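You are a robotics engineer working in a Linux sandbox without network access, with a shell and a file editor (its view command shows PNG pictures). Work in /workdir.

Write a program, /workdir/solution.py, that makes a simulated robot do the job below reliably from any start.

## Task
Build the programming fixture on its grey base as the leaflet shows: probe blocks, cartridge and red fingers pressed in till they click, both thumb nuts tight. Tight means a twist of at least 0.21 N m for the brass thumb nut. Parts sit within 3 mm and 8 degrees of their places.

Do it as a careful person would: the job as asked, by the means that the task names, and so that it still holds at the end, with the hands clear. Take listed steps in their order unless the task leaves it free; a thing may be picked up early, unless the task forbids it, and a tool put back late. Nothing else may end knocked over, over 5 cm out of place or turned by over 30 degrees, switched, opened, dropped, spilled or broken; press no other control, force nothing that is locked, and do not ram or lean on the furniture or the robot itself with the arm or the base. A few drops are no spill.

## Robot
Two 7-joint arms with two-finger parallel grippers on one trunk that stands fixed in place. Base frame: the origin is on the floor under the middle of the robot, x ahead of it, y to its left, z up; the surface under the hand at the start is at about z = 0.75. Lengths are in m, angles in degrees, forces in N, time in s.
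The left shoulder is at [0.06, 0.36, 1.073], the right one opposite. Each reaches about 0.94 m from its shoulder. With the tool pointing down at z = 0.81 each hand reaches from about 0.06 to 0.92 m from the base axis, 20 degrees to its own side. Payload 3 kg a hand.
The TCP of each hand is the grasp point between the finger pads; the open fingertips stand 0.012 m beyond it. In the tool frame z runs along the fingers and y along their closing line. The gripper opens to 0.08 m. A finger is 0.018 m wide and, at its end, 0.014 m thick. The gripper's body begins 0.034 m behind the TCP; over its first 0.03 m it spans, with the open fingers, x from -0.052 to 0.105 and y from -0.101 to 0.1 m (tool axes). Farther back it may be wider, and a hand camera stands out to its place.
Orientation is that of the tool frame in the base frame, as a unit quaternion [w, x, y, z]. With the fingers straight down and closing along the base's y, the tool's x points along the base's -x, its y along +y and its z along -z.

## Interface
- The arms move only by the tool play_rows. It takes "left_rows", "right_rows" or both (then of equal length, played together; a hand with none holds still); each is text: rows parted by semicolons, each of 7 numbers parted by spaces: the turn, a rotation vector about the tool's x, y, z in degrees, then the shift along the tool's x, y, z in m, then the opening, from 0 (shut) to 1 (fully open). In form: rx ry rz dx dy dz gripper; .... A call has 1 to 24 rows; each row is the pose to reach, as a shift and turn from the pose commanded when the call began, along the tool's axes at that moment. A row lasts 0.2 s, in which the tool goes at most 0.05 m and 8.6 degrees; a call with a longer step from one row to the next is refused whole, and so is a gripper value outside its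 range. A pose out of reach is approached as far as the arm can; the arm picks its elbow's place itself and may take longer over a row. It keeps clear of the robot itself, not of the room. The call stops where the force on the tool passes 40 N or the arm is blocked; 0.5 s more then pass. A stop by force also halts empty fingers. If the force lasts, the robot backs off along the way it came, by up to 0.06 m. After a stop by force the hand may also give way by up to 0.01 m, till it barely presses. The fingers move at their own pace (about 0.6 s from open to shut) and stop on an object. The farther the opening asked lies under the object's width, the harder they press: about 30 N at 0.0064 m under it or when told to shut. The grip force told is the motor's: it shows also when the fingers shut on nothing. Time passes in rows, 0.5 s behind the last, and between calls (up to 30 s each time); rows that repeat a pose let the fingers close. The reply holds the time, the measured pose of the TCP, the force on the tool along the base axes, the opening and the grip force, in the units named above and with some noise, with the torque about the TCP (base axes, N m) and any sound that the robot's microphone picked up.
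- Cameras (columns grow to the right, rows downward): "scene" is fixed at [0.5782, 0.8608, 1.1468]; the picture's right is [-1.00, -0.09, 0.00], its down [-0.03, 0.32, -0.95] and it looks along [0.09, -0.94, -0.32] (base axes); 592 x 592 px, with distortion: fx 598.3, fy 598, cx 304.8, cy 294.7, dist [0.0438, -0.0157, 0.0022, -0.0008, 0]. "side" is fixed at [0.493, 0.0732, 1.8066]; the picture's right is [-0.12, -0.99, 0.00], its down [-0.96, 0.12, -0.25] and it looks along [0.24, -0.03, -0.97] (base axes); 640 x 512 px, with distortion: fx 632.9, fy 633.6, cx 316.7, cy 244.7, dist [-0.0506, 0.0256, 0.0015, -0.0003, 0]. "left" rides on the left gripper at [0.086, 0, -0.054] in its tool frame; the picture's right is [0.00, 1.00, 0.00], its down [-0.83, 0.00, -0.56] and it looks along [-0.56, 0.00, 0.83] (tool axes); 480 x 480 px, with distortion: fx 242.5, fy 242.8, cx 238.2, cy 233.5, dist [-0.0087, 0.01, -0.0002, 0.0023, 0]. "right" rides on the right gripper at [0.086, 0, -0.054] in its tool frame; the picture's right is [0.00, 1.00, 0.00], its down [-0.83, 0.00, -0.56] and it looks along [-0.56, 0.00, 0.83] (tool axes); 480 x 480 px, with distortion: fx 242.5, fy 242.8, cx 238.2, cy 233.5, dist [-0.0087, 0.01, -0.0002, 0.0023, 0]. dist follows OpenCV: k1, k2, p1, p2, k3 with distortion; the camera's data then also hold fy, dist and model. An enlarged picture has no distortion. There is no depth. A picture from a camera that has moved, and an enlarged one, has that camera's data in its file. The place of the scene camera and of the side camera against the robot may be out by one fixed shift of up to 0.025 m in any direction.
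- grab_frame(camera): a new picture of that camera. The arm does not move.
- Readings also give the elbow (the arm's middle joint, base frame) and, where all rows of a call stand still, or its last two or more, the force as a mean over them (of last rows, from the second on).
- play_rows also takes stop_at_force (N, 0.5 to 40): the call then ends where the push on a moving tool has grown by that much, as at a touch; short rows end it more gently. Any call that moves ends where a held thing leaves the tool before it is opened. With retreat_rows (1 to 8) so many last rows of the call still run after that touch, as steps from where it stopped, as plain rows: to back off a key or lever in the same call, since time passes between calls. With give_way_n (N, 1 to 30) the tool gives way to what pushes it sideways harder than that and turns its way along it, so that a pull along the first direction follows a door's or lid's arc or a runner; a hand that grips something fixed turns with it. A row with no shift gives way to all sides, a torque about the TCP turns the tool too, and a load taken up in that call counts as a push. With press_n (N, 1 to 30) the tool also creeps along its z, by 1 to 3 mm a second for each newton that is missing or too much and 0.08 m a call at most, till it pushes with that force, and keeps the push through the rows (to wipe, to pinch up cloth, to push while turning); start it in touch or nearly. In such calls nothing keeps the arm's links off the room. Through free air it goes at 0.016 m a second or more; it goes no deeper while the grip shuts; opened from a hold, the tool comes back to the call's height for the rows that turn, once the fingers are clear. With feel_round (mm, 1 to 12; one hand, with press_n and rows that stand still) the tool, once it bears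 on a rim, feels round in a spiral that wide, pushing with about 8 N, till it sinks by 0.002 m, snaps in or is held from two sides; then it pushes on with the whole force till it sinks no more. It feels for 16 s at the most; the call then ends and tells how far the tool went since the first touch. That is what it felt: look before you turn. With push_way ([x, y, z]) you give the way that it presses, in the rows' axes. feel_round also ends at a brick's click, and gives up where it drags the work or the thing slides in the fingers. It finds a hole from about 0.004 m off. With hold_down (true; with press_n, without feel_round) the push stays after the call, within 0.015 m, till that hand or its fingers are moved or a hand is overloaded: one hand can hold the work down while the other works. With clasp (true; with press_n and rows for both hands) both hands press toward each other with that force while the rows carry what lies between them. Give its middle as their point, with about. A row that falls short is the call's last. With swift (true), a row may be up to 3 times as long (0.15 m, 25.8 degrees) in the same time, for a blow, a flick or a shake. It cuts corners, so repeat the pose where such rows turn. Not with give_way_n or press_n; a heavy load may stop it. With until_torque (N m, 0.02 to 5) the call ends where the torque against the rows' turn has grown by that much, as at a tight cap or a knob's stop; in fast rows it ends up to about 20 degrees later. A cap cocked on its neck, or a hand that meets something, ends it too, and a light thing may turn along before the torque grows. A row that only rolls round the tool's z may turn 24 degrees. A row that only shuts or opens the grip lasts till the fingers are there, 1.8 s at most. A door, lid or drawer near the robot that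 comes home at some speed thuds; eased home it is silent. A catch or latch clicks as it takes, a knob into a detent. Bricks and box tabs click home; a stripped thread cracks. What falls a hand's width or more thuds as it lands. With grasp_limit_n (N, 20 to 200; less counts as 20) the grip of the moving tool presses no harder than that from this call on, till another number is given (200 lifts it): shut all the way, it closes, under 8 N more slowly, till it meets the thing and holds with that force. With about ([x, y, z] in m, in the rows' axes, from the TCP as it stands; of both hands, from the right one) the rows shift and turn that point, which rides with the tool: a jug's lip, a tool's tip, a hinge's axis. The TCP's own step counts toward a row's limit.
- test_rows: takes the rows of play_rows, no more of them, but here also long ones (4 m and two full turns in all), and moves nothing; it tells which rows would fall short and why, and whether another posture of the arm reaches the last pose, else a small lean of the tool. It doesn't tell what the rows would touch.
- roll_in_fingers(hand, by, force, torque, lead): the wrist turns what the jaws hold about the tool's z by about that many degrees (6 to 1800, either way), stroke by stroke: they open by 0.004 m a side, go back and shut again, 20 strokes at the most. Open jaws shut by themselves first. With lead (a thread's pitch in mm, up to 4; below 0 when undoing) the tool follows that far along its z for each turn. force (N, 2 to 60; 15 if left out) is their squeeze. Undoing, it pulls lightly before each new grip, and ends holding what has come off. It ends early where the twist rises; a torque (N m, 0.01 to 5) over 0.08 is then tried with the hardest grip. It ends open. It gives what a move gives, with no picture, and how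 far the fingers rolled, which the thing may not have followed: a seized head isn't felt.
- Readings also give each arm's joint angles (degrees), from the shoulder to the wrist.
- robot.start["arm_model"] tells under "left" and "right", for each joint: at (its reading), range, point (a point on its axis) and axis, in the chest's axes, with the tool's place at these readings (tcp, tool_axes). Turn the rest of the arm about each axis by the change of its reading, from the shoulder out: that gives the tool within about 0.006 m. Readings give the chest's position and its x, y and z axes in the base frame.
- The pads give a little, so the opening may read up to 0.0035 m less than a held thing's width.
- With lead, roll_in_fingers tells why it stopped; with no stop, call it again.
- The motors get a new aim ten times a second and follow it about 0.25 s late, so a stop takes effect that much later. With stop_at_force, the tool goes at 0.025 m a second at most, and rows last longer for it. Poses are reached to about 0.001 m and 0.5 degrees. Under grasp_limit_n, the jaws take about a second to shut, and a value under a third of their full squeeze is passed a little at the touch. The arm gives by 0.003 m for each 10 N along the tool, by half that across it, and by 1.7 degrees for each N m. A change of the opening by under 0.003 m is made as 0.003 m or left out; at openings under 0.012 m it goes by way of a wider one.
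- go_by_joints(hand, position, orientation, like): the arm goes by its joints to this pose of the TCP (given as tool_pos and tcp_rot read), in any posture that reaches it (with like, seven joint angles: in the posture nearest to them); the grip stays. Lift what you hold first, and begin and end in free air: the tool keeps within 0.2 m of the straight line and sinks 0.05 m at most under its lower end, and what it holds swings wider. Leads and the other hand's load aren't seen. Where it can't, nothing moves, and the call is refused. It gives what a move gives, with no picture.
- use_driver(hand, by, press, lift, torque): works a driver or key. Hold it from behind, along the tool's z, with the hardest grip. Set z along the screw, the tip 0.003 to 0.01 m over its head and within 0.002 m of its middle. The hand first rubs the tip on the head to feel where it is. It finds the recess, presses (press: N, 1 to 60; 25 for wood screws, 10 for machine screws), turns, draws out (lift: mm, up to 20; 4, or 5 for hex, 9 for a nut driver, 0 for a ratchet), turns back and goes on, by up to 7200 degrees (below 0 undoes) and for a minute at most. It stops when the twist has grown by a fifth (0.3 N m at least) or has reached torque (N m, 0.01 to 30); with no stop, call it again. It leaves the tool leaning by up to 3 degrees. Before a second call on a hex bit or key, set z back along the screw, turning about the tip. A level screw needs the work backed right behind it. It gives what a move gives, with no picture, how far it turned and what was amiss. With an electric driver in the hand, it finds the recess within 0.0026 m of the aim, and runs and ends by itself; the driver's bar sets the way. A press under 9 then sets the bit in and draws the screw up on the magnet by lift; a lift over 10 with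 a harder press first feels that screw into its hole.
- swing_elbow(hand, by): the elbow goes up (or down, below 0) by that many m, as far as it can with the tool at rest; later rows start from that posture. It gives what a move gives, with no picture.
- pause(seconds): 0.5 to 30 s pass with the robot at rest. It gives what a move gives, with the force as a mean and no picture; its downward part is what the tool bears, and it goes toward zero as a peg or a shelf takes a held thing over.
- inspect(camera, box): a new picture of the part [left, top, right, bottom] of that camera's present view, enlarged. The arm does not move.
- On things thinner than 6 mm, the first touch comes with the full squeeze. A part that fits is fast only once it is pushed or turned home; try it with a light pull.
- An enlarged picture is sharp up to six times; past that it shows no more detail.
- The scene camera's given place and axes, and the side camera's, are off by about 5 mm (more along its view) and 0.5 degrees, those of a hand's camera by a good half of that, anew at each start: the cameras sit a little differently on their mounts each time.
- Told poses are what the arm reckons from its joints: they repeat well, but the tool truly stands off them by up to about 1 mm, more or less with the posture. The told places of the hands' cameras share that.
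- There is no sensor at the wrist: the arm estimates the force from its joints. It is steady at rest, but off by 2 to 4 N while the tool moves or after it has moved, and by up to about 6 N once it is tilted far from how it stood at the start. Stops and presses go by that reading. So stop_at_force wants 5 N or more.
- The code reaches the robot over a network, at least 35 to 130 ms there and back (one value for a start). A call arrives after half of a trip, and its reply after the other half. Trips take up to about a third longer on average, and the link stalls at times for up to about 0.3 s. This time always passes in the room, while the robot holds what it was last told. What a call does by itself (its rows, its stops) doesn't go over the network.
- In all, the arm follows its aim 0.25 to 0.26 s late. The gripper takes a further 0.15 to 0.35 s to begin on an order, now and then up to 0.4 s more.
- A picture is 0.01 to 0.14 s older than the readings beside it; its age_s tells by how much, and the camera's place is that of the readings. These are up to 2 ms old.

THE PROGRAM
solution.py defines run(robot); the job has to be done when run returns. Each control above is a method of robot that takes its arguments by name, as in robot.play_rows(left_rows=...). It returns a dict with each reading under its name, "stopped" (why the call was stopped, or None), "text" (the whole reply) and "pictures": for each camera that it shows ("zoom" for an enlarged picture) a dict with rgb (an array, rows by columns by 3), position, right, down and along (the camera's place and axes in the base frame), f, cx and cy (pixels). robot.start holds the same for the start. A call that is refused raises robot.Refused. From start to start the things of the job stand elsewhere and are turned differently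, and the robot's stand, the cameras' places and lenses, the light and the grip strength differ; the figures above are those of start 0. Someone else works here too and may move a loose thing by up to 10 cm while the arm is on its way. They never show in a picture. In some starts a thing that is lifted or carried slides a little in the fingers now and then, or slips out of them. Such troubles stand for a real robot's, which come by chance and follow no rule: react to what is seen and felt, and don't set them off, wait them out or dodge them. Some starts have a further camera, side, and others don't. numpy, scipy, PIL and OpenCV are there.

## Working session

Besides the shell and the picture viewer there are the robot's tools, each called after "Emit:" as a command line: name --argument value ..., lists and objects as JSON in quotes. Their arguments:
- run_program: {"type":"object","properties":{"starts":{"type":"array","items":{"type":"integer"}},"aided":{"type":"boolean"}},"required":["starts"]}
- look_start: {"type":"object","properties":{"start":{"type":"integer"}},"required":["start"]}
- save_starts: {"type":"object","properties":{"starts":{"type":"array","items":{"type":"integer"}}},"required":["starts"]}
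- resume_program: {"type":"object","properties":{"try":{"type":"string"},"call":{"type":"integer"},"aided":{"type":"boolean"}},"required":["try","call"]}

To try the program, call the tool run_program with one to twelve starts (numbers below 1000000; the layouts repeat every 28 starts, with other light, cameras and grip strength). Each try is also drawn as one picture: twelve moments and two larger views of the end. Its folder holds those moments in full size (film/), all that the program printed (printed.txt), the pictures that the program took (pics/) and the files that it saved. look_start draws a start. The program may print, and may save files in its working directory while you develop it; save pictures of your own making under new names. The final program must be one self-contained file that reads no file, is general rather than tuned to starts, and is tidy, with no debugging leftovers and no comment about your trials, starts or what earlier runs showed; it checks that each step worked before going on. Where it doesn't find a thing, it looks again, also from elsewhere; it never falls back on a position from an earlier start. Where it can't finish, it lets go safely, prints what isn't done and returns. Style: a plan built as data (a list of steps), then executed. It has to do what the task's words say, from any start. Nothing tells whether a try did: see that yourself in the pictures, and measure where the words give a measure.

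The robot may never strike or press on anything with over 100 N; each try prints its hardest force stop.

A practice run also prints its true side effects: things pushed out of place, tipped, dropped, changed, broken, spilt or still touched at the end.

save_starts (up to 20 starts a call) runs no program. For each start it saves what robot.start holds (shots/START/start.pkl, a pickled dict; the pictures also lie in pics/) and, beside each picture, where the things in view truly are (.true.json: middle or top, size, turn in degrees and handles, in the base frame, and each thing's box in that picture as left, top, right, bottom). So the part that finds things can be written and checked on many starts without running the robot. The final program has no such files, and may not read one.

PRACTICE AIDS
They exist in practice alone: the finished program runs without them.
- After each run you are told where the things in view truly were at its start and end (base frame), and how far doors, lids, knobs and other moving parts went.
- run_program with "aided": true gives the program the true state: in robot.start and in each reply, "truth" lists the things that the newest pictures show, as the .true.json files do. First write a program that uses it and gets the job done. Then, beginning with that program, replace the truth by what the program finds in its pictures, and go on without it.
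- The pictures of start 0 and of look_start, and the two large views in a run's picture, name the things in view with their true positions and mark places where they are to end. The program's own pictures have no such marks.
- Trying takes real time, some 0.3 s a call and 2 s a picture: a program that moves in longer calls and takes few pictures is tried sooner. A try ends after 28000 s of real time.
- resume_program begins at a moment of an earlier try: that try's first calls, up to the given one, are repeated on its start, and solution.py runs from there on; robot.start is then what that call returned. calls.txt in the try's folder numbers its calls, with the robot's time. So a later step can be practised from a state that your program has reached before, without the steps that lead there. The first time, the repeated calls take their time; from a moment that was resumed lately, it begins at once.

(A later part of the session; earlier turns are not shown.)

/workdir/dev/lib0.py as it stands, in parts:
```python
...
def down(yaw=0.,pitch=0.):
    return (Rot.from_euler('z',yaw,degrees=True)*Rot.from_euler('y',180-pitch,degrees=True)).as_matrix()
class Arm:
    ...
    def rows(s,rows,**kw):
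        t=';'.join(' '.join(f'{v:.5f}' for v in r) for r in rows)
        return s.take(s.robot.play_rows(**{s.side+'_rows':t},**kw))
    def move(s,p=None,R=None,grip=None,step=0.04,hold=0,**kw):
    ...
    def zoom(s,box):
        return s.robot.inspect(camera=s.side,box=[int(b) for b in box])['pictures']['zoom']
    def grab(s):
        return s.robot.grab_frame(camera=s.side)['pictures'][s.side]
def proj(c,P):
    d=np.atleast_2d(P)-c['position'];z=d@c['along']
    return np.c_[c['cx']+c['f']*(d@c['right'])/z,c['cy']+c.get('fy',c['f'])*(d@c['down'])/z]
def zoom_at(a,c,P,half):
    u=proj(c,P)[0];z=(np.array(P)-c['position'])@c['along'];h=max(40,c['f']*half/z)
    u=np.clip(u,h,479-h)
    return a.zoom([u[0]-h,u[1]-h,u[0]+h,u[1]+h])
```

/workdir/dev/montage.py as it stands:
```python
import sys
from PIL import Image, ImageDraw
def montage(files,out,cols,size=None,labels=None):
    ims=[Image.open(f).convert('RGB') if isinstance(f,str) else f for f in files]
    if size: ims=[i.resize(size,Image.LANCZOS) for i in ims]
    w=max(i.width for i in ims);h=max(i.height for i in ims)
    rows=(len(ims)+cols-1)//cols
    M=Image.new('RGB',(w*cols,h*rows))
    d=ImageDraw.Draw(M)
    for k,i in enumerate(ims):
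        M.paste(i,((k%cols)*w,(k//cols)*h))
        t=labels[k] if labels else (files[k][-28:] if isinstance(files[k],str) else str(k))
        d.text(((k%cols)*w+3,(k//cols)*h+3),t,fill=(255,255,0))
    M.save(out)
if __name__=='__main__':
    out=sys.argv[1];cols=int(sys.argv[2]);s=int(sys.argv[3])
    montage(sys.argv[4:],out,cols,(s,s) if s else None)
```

View /workdir/dev/m.png

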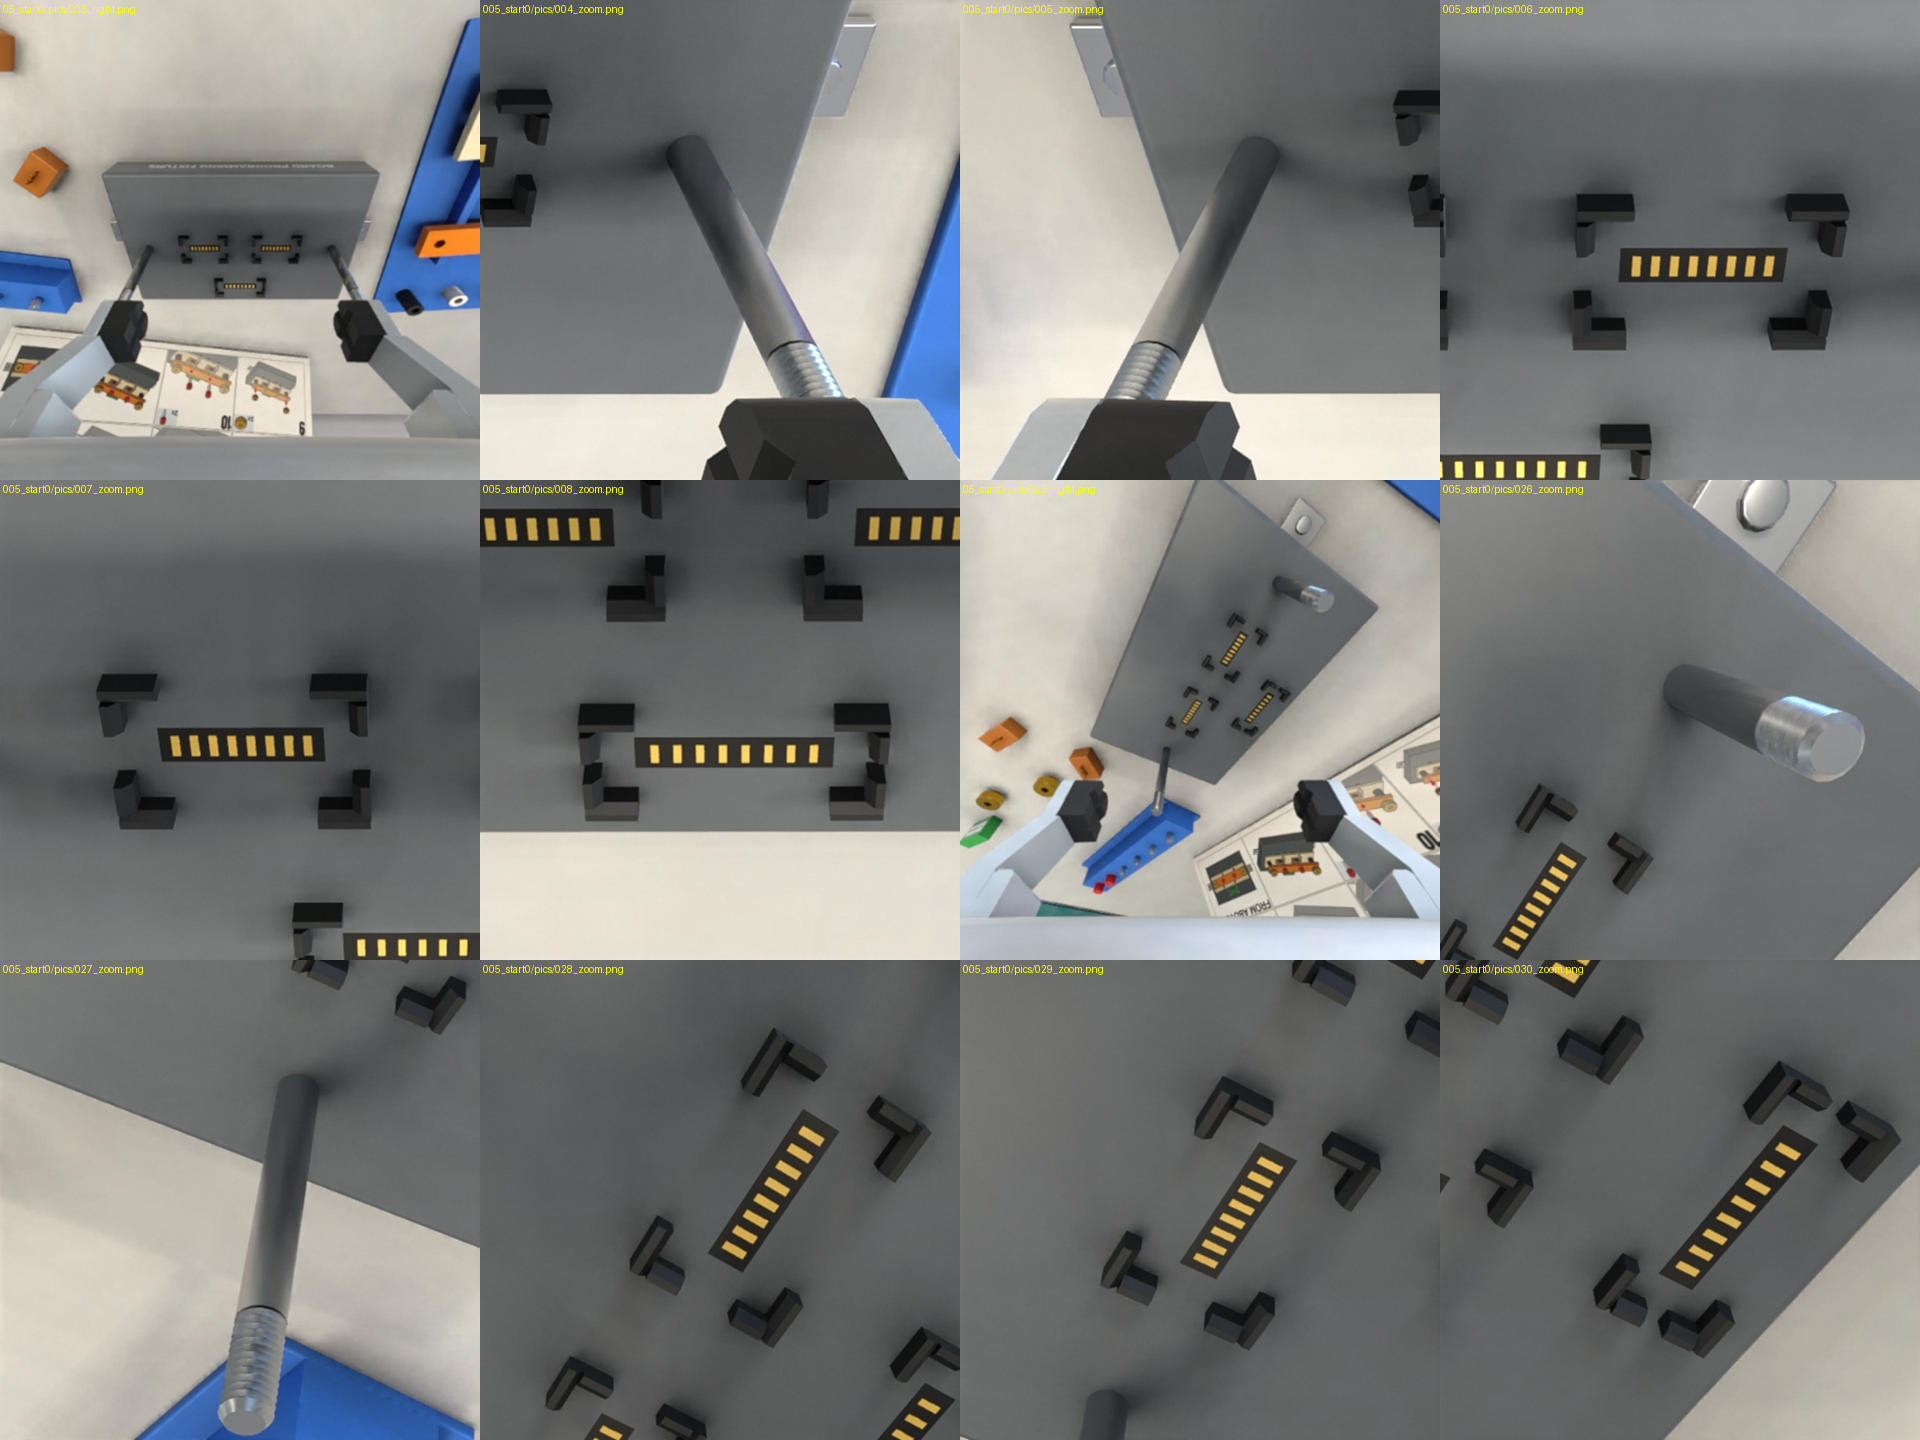

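View /workdir/dev/m2.png

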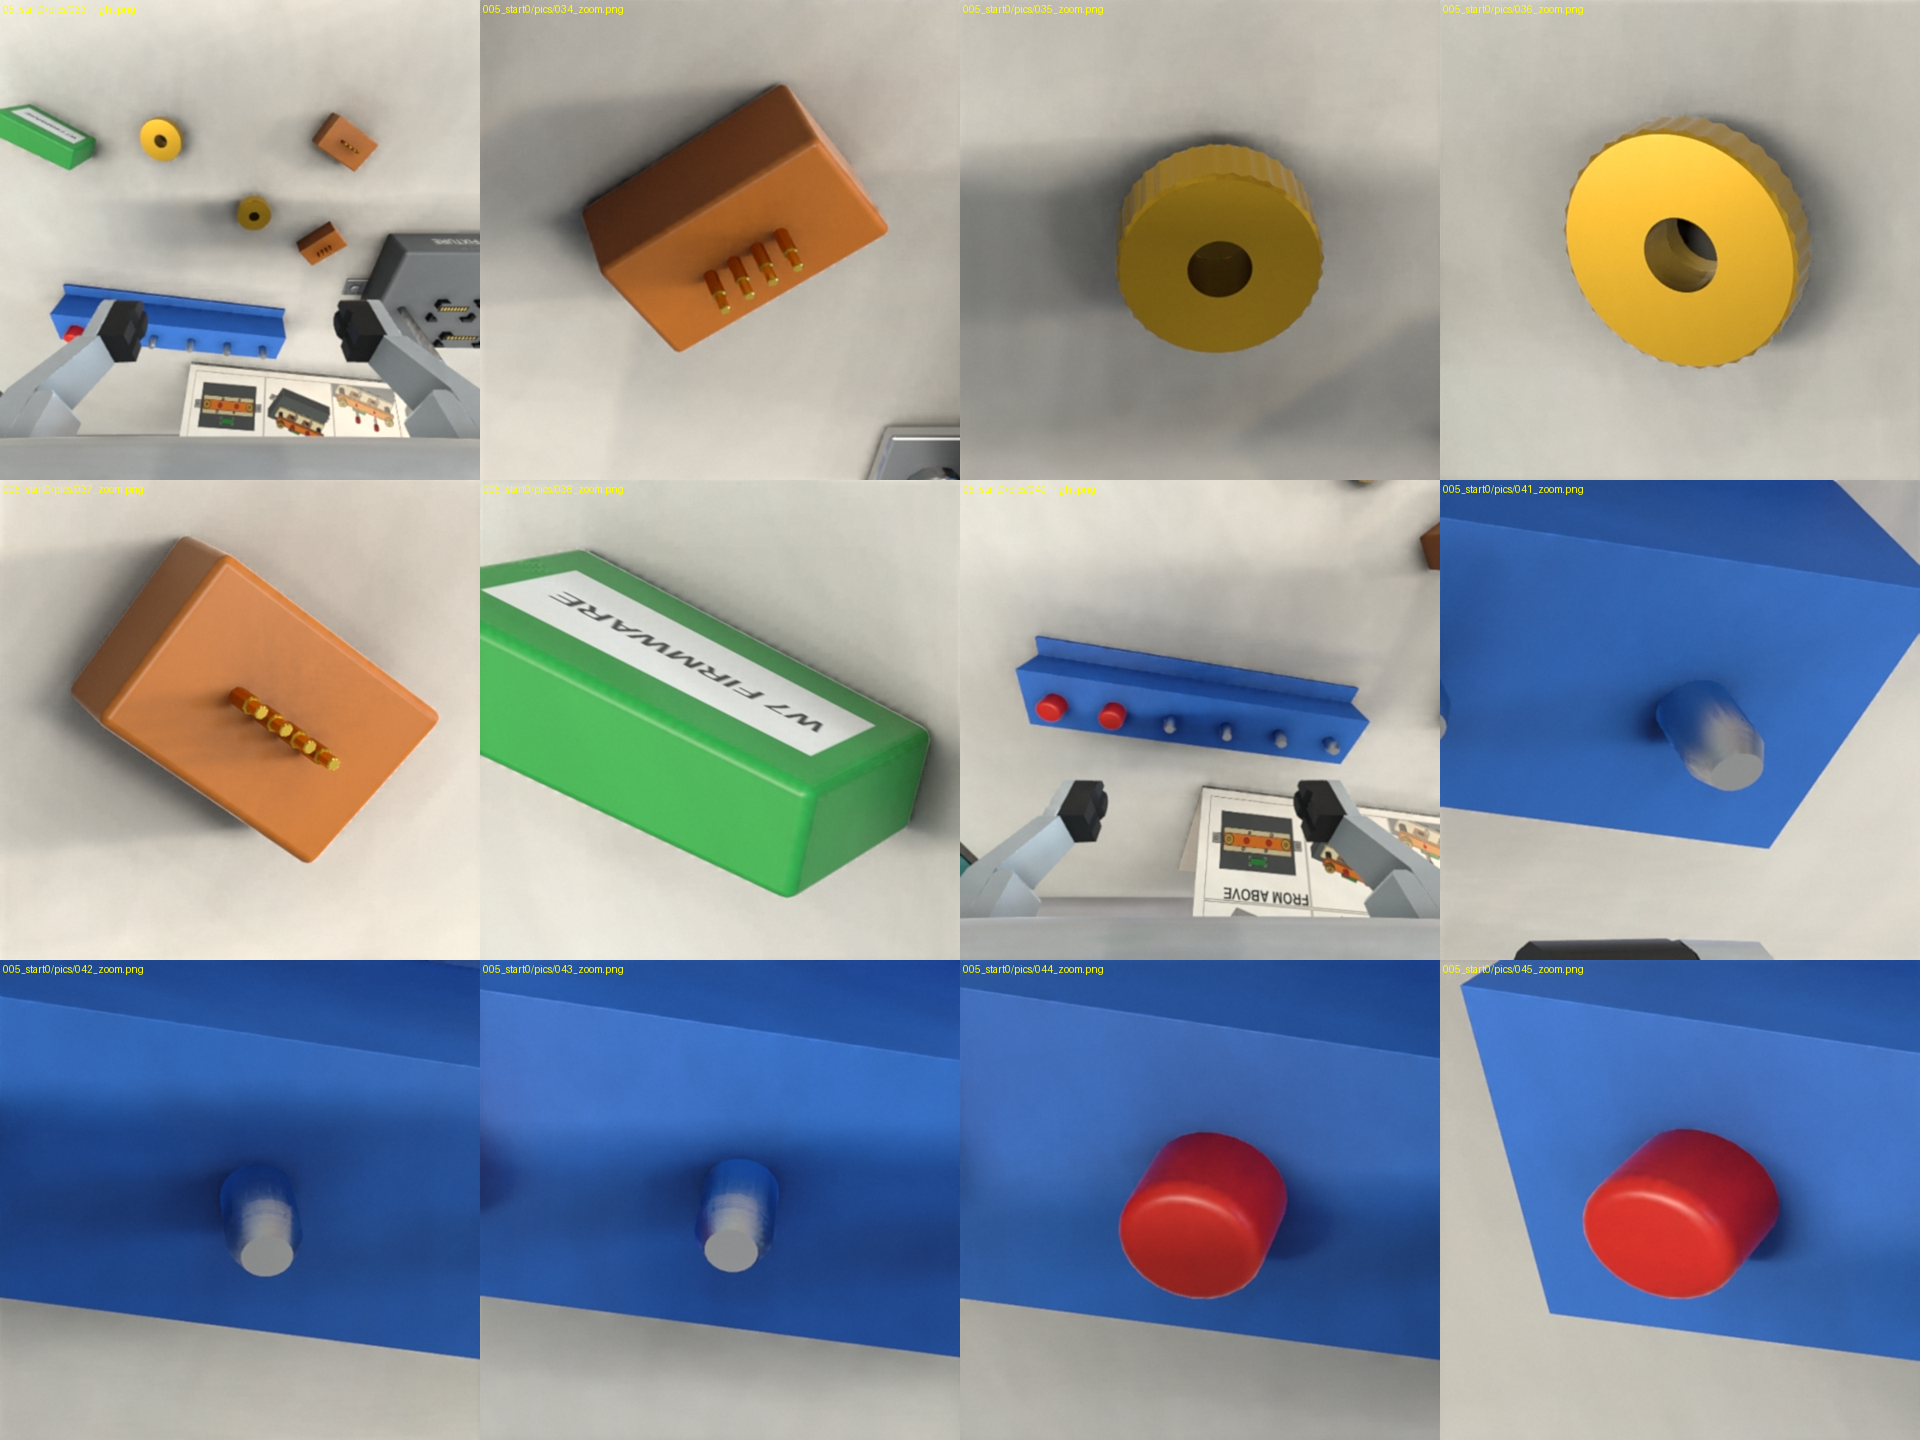

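View /workdir/dev/m3.png

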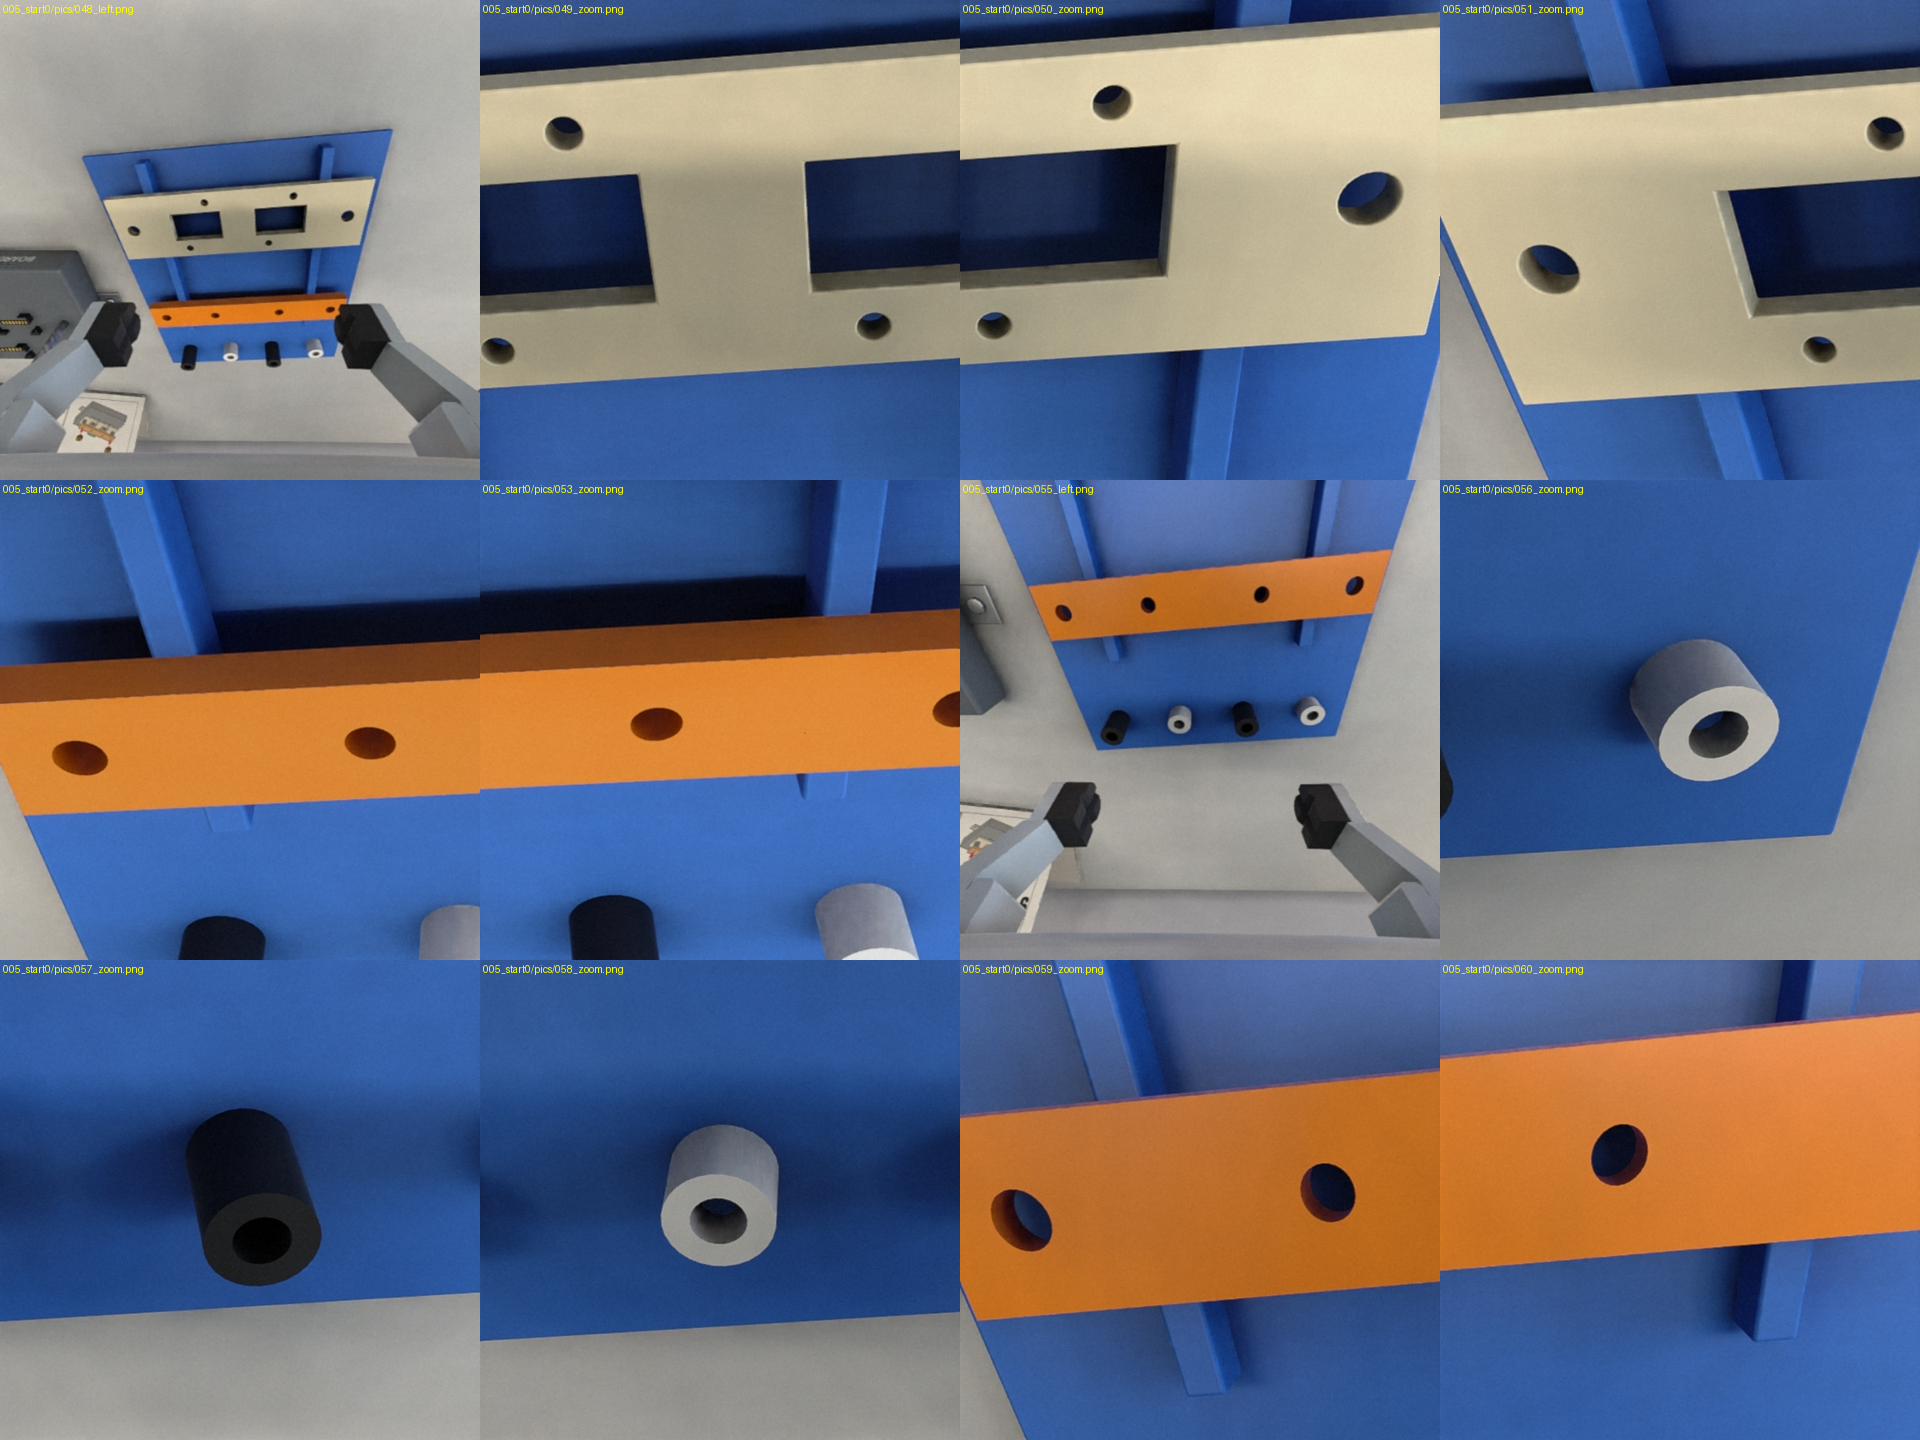

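```bash
cd /workdir; cat > dev/basepos.py <<'E'
import pickle,json,numpy as np,cv2
from scipy import ndimage as ndi
from PIL import Image
import sys; sys.path.insert(0,'dev')
from montage import montage
def project(c,P):
    d=P-c['position'];z=d@c['along'];x=d@c['right']/z;y=d@c['down']/z
    k1,k2,p1,p2,k3=c.get('dist',np.zeros(5));r=x*x+y*y;g=1+k1*r+k2*r*r
    return np.stack([c['cx']+c['f']*(x*g+2*p1*x*y+p2*(r+2*x*x)),c['cy']+c.get('fy',c['f'])*(y*g+p1*(r+2*y*y)+2*p2*x*y)],-1)
def ortho(c,z,x0,x1,y0,y1,res):
    X,Y=np.meshgrid(np.arange(x1,x0,-res),np.arange(y1,y0,-res),indexing='ij')
    u=project(c,np.stack([X,Y,np.full_like(X,z)],-1)).astype(np.float32)
    return cv2.remap(c['rgb'],u[...,0],u[...,1],cv2.INTER_LINEAR)
if __name__=='__main__':
  ims=[]
  for i in range(28):
    s=pickle.load(open(f'shots/{i}/start.pkl','rb'))
    o=ortho(s['pictures']['side'],0.78,0.5,1.05,-0.5,0.55,0.0022)
    for sy in (0.36,-0.36):
        cv2.circle(o,(int((0.55-sy)/0.0022),int((1.05-0.06)/0.0022)),int(0.807/0.0022),(255,0,0),1)
    ims.append(Image.fromarray(o))
  montage(ims,'dev/m.png',4)
E
python3 dev/basepos.py
cat dev/lib0.py > solution.py; cat >> solution.py <<'E'
def run(robot):
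    a=Arm(robot,'right');l=Arm(robot,'left')
    c=robot.start['pictures']['scene']
    for yaw,g in ((0,0.08),(90,0.08),(90,0.03),(90,0.0),(0,0.0)):
        l.move([0.62,0.35,1.10],down(yaw+4.7),grip=g,hold=4)
        u=proj(c,l.p+[0,0,0.05])[0]
        robot.inspect(camera='scene',box=[int(u[0]-150),0,int(u[0]+150),300])
        print(l.p,l.opening,u)
E
```

```text
(no output)
```

Emit:
run_program --starts '[0]' --aided true

```text
start 0: the program ran to its end; ended at 13 s after 10 calls; force stops 0; side effects: none; picture: runs/006_start0/film.png
truly, at the start (base frame, m): cream nest plate middle [0.658, 0.295, 0.769], turned -85.0 degrees; orange pressure bar middle [0.763, 0.304, 0.77], turned -85.0 degrees; short white sleeve middle [0.846, 0.39, 0.761], turned -85.0 degrees; long black sleeve middle [0.85, 0.338, 0.766], turned -85.0 degrees; short white sleeve middle [0.855, 0.286, 0.761], turned -85.0 degrees; long black sleeve middle [0.859, 0.234, 0.766], turned -85.0 degrees; steel locating pin middle [0.838, -0.173, 0.782], turned -100.0 degrees; steel locating pin middle [0.831, -0.213, 0.782], turned -100.0 degrees; steel locating pin middle [0.824, -0.252, 0.782], turned -100.0 degrees; steel locating pin middle [0.818, -0.292, 0.782], turned -100.0 degrees; brown probe block middle [0.708, -0.126, 0.762], turned -48.0 degrees; red pressure finger middle [0.811, -0.331, 0.773], turned -100.0 degrees; brass thumb nut middle [0.675, -0.188, 0.757], turned -70.0 degrees; brown probe block middle [0.62, -0.127, 0.762], turned -121.0 degrees; red pressure finger middle [0.804, -0.371, 0.773], turned -100.0 degrees; brass thumb nut middle [0.617, -0.253, 0.757], turned -76.0 degrees
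truly, at the end (base frame, m): cream nest plate middle [0.658, 0.295, 0.769], turned -85.0 degrees; orange pressure bar middle [0.763, 0.304, 0.77], turned -85.0 degrees; short white sleeve middle [0.846, 0.39, 0.761], turned -85.0 degrees; long black sleeve middle [0.85, 0.338, 0.766], turned -85.0 degrees; short white sleeve middle [0.855, 0.286, 0.761], turned -85.0 degrees; long black sleeve middle [0.859, 0.234, 0.766], turned -85.0 degrees; steel locating pin middle [0.838, -0.173, 0.782], turned -100.0 degrees; steel locating pin middle [0.831, -0.213, 0.782], turned -100.0 degrees; steel locating pin middle [0.824, -0.252, 0.782], turned -100.0 degrees; steel locating pin middle [0.818, -0.292, 0.782], turned -100.0 degrees; brown probe block middle [0.708, -0.126, 0.762], turned -48.0 degrees; red pressure finger middle [0.811, -0.331, 0.773], turned -100.0 degrees; brass thumb nut middle [0.675, -0.188, 0.757], turned -70.0 degrees; brown probe block middle [0.62, -0.127, 0.762], turned -121.0 degrees; red pressure finger middle [0.804, -0.371, 0.773], turned -100.0 degrees; brass thumb nut middle [0.617, -0.253, 0.757], turned -76.0 degrees
[0.6196 0.3501 1.1004] 0.0799 [313.45837372  84.81864723]
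[0.62   0.3503 1.1002] 0.0799 [312.94369377  85.07940565]
[0.62   0.3493 1.099 ] 0.0295 [313.03785429  86.65686088]
[0.6204 0.3506 1.1009] 0.0 [312.42323249  84.15858803]
[0.6203 0.35   1.1   ] 0.0 [312.60304528  85.34424935]
```

View /workdir/dev/m.png

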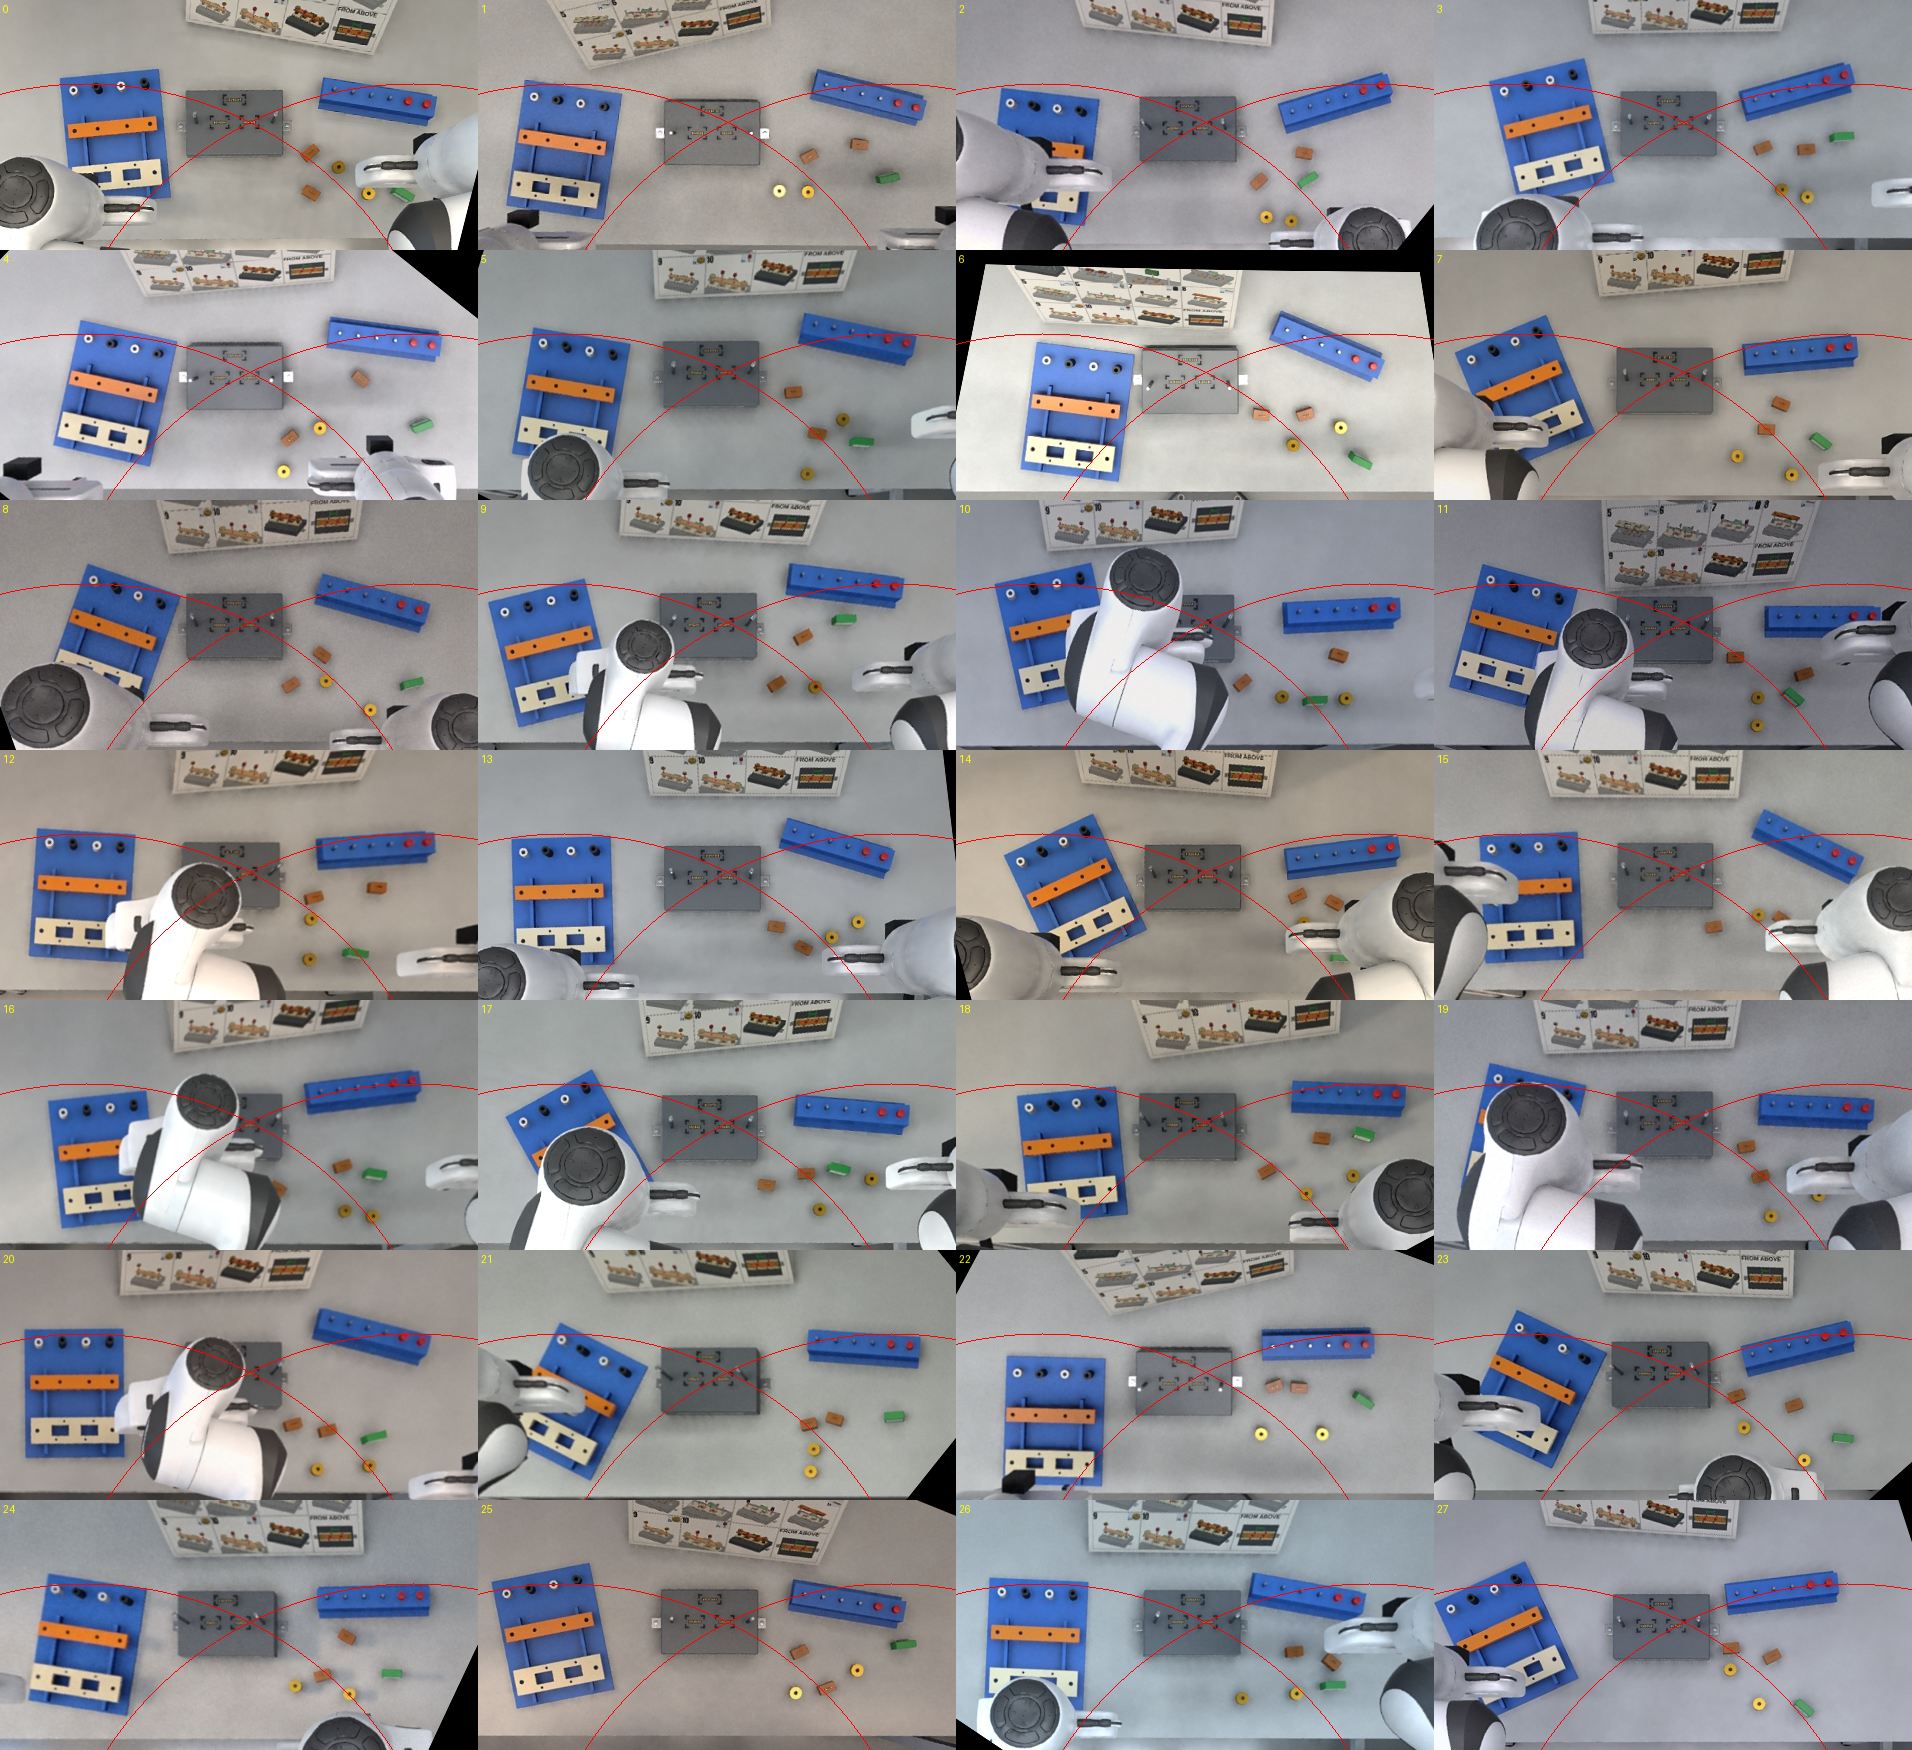

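```bash
cd /workdir; cat > dev/pics.py <<'E'
import json,numpy as np,glob
from PIL import Image
def load(f):
    c={k:(np.array(v) if isinstance(v,list) else v) for k,v in json.load(open(f[:-4]+'.json')).items()}
    c['rgb']=np.array(Image.open(f).convert('RGB'));return c
E
python3 - <<'E'
import sys,glob; sys.path.insert(0,'dev')
from montage import montage
from pics import *
from basepos import project
import cv2
ims=[]
e=np.array([np.cos(np.radians(4.7)),np.sin(np.radians(4.7)),0]);T=np.array([0.62,0.35,1.10])
for f in sorted(glob.glob('runs/006_start0/pics/*zoom.png'))[:4]:
    c=load(f);im=c['rgb'].copy()
    for a in np.arange(-0.12,0.121,0.02):
        for z in np.arange(-0.02,0.13,0.02):
            u=project(c,T+a*e+[0,0,z]);cv2.circle(im,tuple(int(v) for v in u),3 if abs(a)+abs(z)<1e-6 else 1,(255,0,0),-1)
    ims.append(Image.fromarray(im[:330]).resize((888,495)))
montage(ims,'dev/m.png',2)
E
```

```text
(no output)
```

View /workdir/dev/m.png

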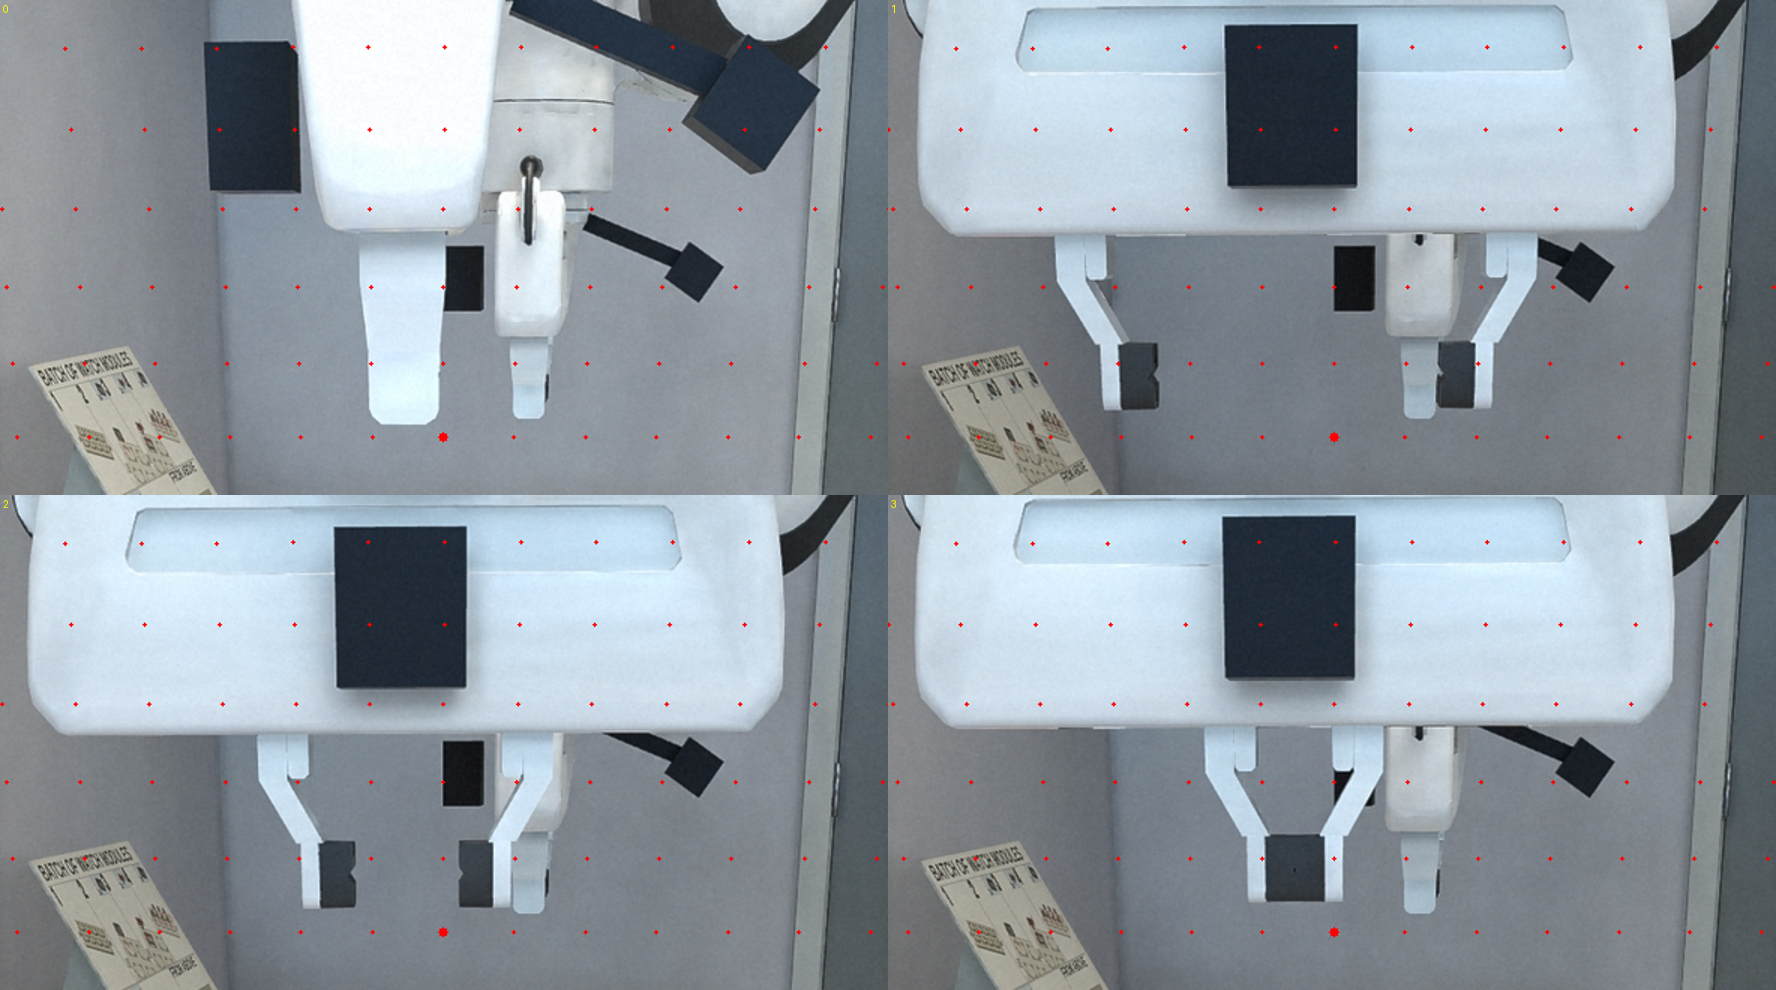

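```bash
cd /workdir; cat dev/lib0.py > solution.py; cat >> solution.py <<'E'
def roll(a,deg):
    n=int(np.ceil(abs(deg)/20))
    return a.rows([[0,0,deg*(i+1)/n,0,0,0,a.grip] for i in range(n)]+[[0,0,deg,0,0,0,a.grip]]*2)
def run(robot):
    A={s:Arm(robot,s) for s in ('left','right')}
    C=np.array([0.79,0.035,0.78]);log=[]
    park={'left':[0.45,0.5,1.02],'right':[0.45,-0.5,1.02]}
    for s,a in A.items(): a.move(park[s],down())
    def shot(a,tag,extra=False):
        c=a.grab();z=zoom_at(a,c,C,0.065);r=robot.pause(seconds=0.5)
        log.append(dict(side=a.side,tag=tag,pic=z,r={k:v for k,v in r.items() if k not in('pictures','truth')}))
        if extra:
            for sy in (-1,1):
                log.append(dict(side=a.side,tag='post',pic=zoom_at(a,c,[0.775,0.035+sy*0.08,0.835],0.035),ref=z))
    for s,a in A.items():
        S=np.array([0.06,0.36 if s=='left' else -0.36]);d=C[:2]-S;yaw=np.degrees(np.arctan2(d[1],d[0]))
        R=down(yaw,18);p=C-0.13*R[:,2]
        a.move(p+[-0.05,0,0.06],R);a.move(p,R,hold=2)
        roll(a,100)
        for k in range(7):
            if k: roll(a,-45)
            shot(a,'roll',True)
        roll(a,170)
        for dy,lean,off in ((0,18,[0,0,0]),(0,35,[0,0,0.03]),(0,0,[-0.06,0,0]),(0,18,[-0.03,0.06,0]),(0,18,[-0.03,-0.06,0]),(0,18,[0,0,0.08]),(40,25,[0,0,0.01]),(-40,25,[0,0,0.01])):
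            R=down(yaw+dy,lean);a.move(C-0.13*R[:,2]+off,R,hold=2);shot(a,'move')
        a.move([0.58,S[1]*0.1,0.9],down(0,-20))
        for g in (0.08,0.03,0.012):
            a.move(grip=g,hold=6)
            for box in ([[90,280,190,380],[290,280,390,380]] if g>0.05 else [[160,250,320,410]]):
                log.append(dict(side=s,tag='finger',pic=a.zoom(box),opening=a.opening))
        a.move(park[s],down(),grip=0.08)
    pickle.dump(log,open('log.pkl','wb'))
E
```

```text
(no output)
```

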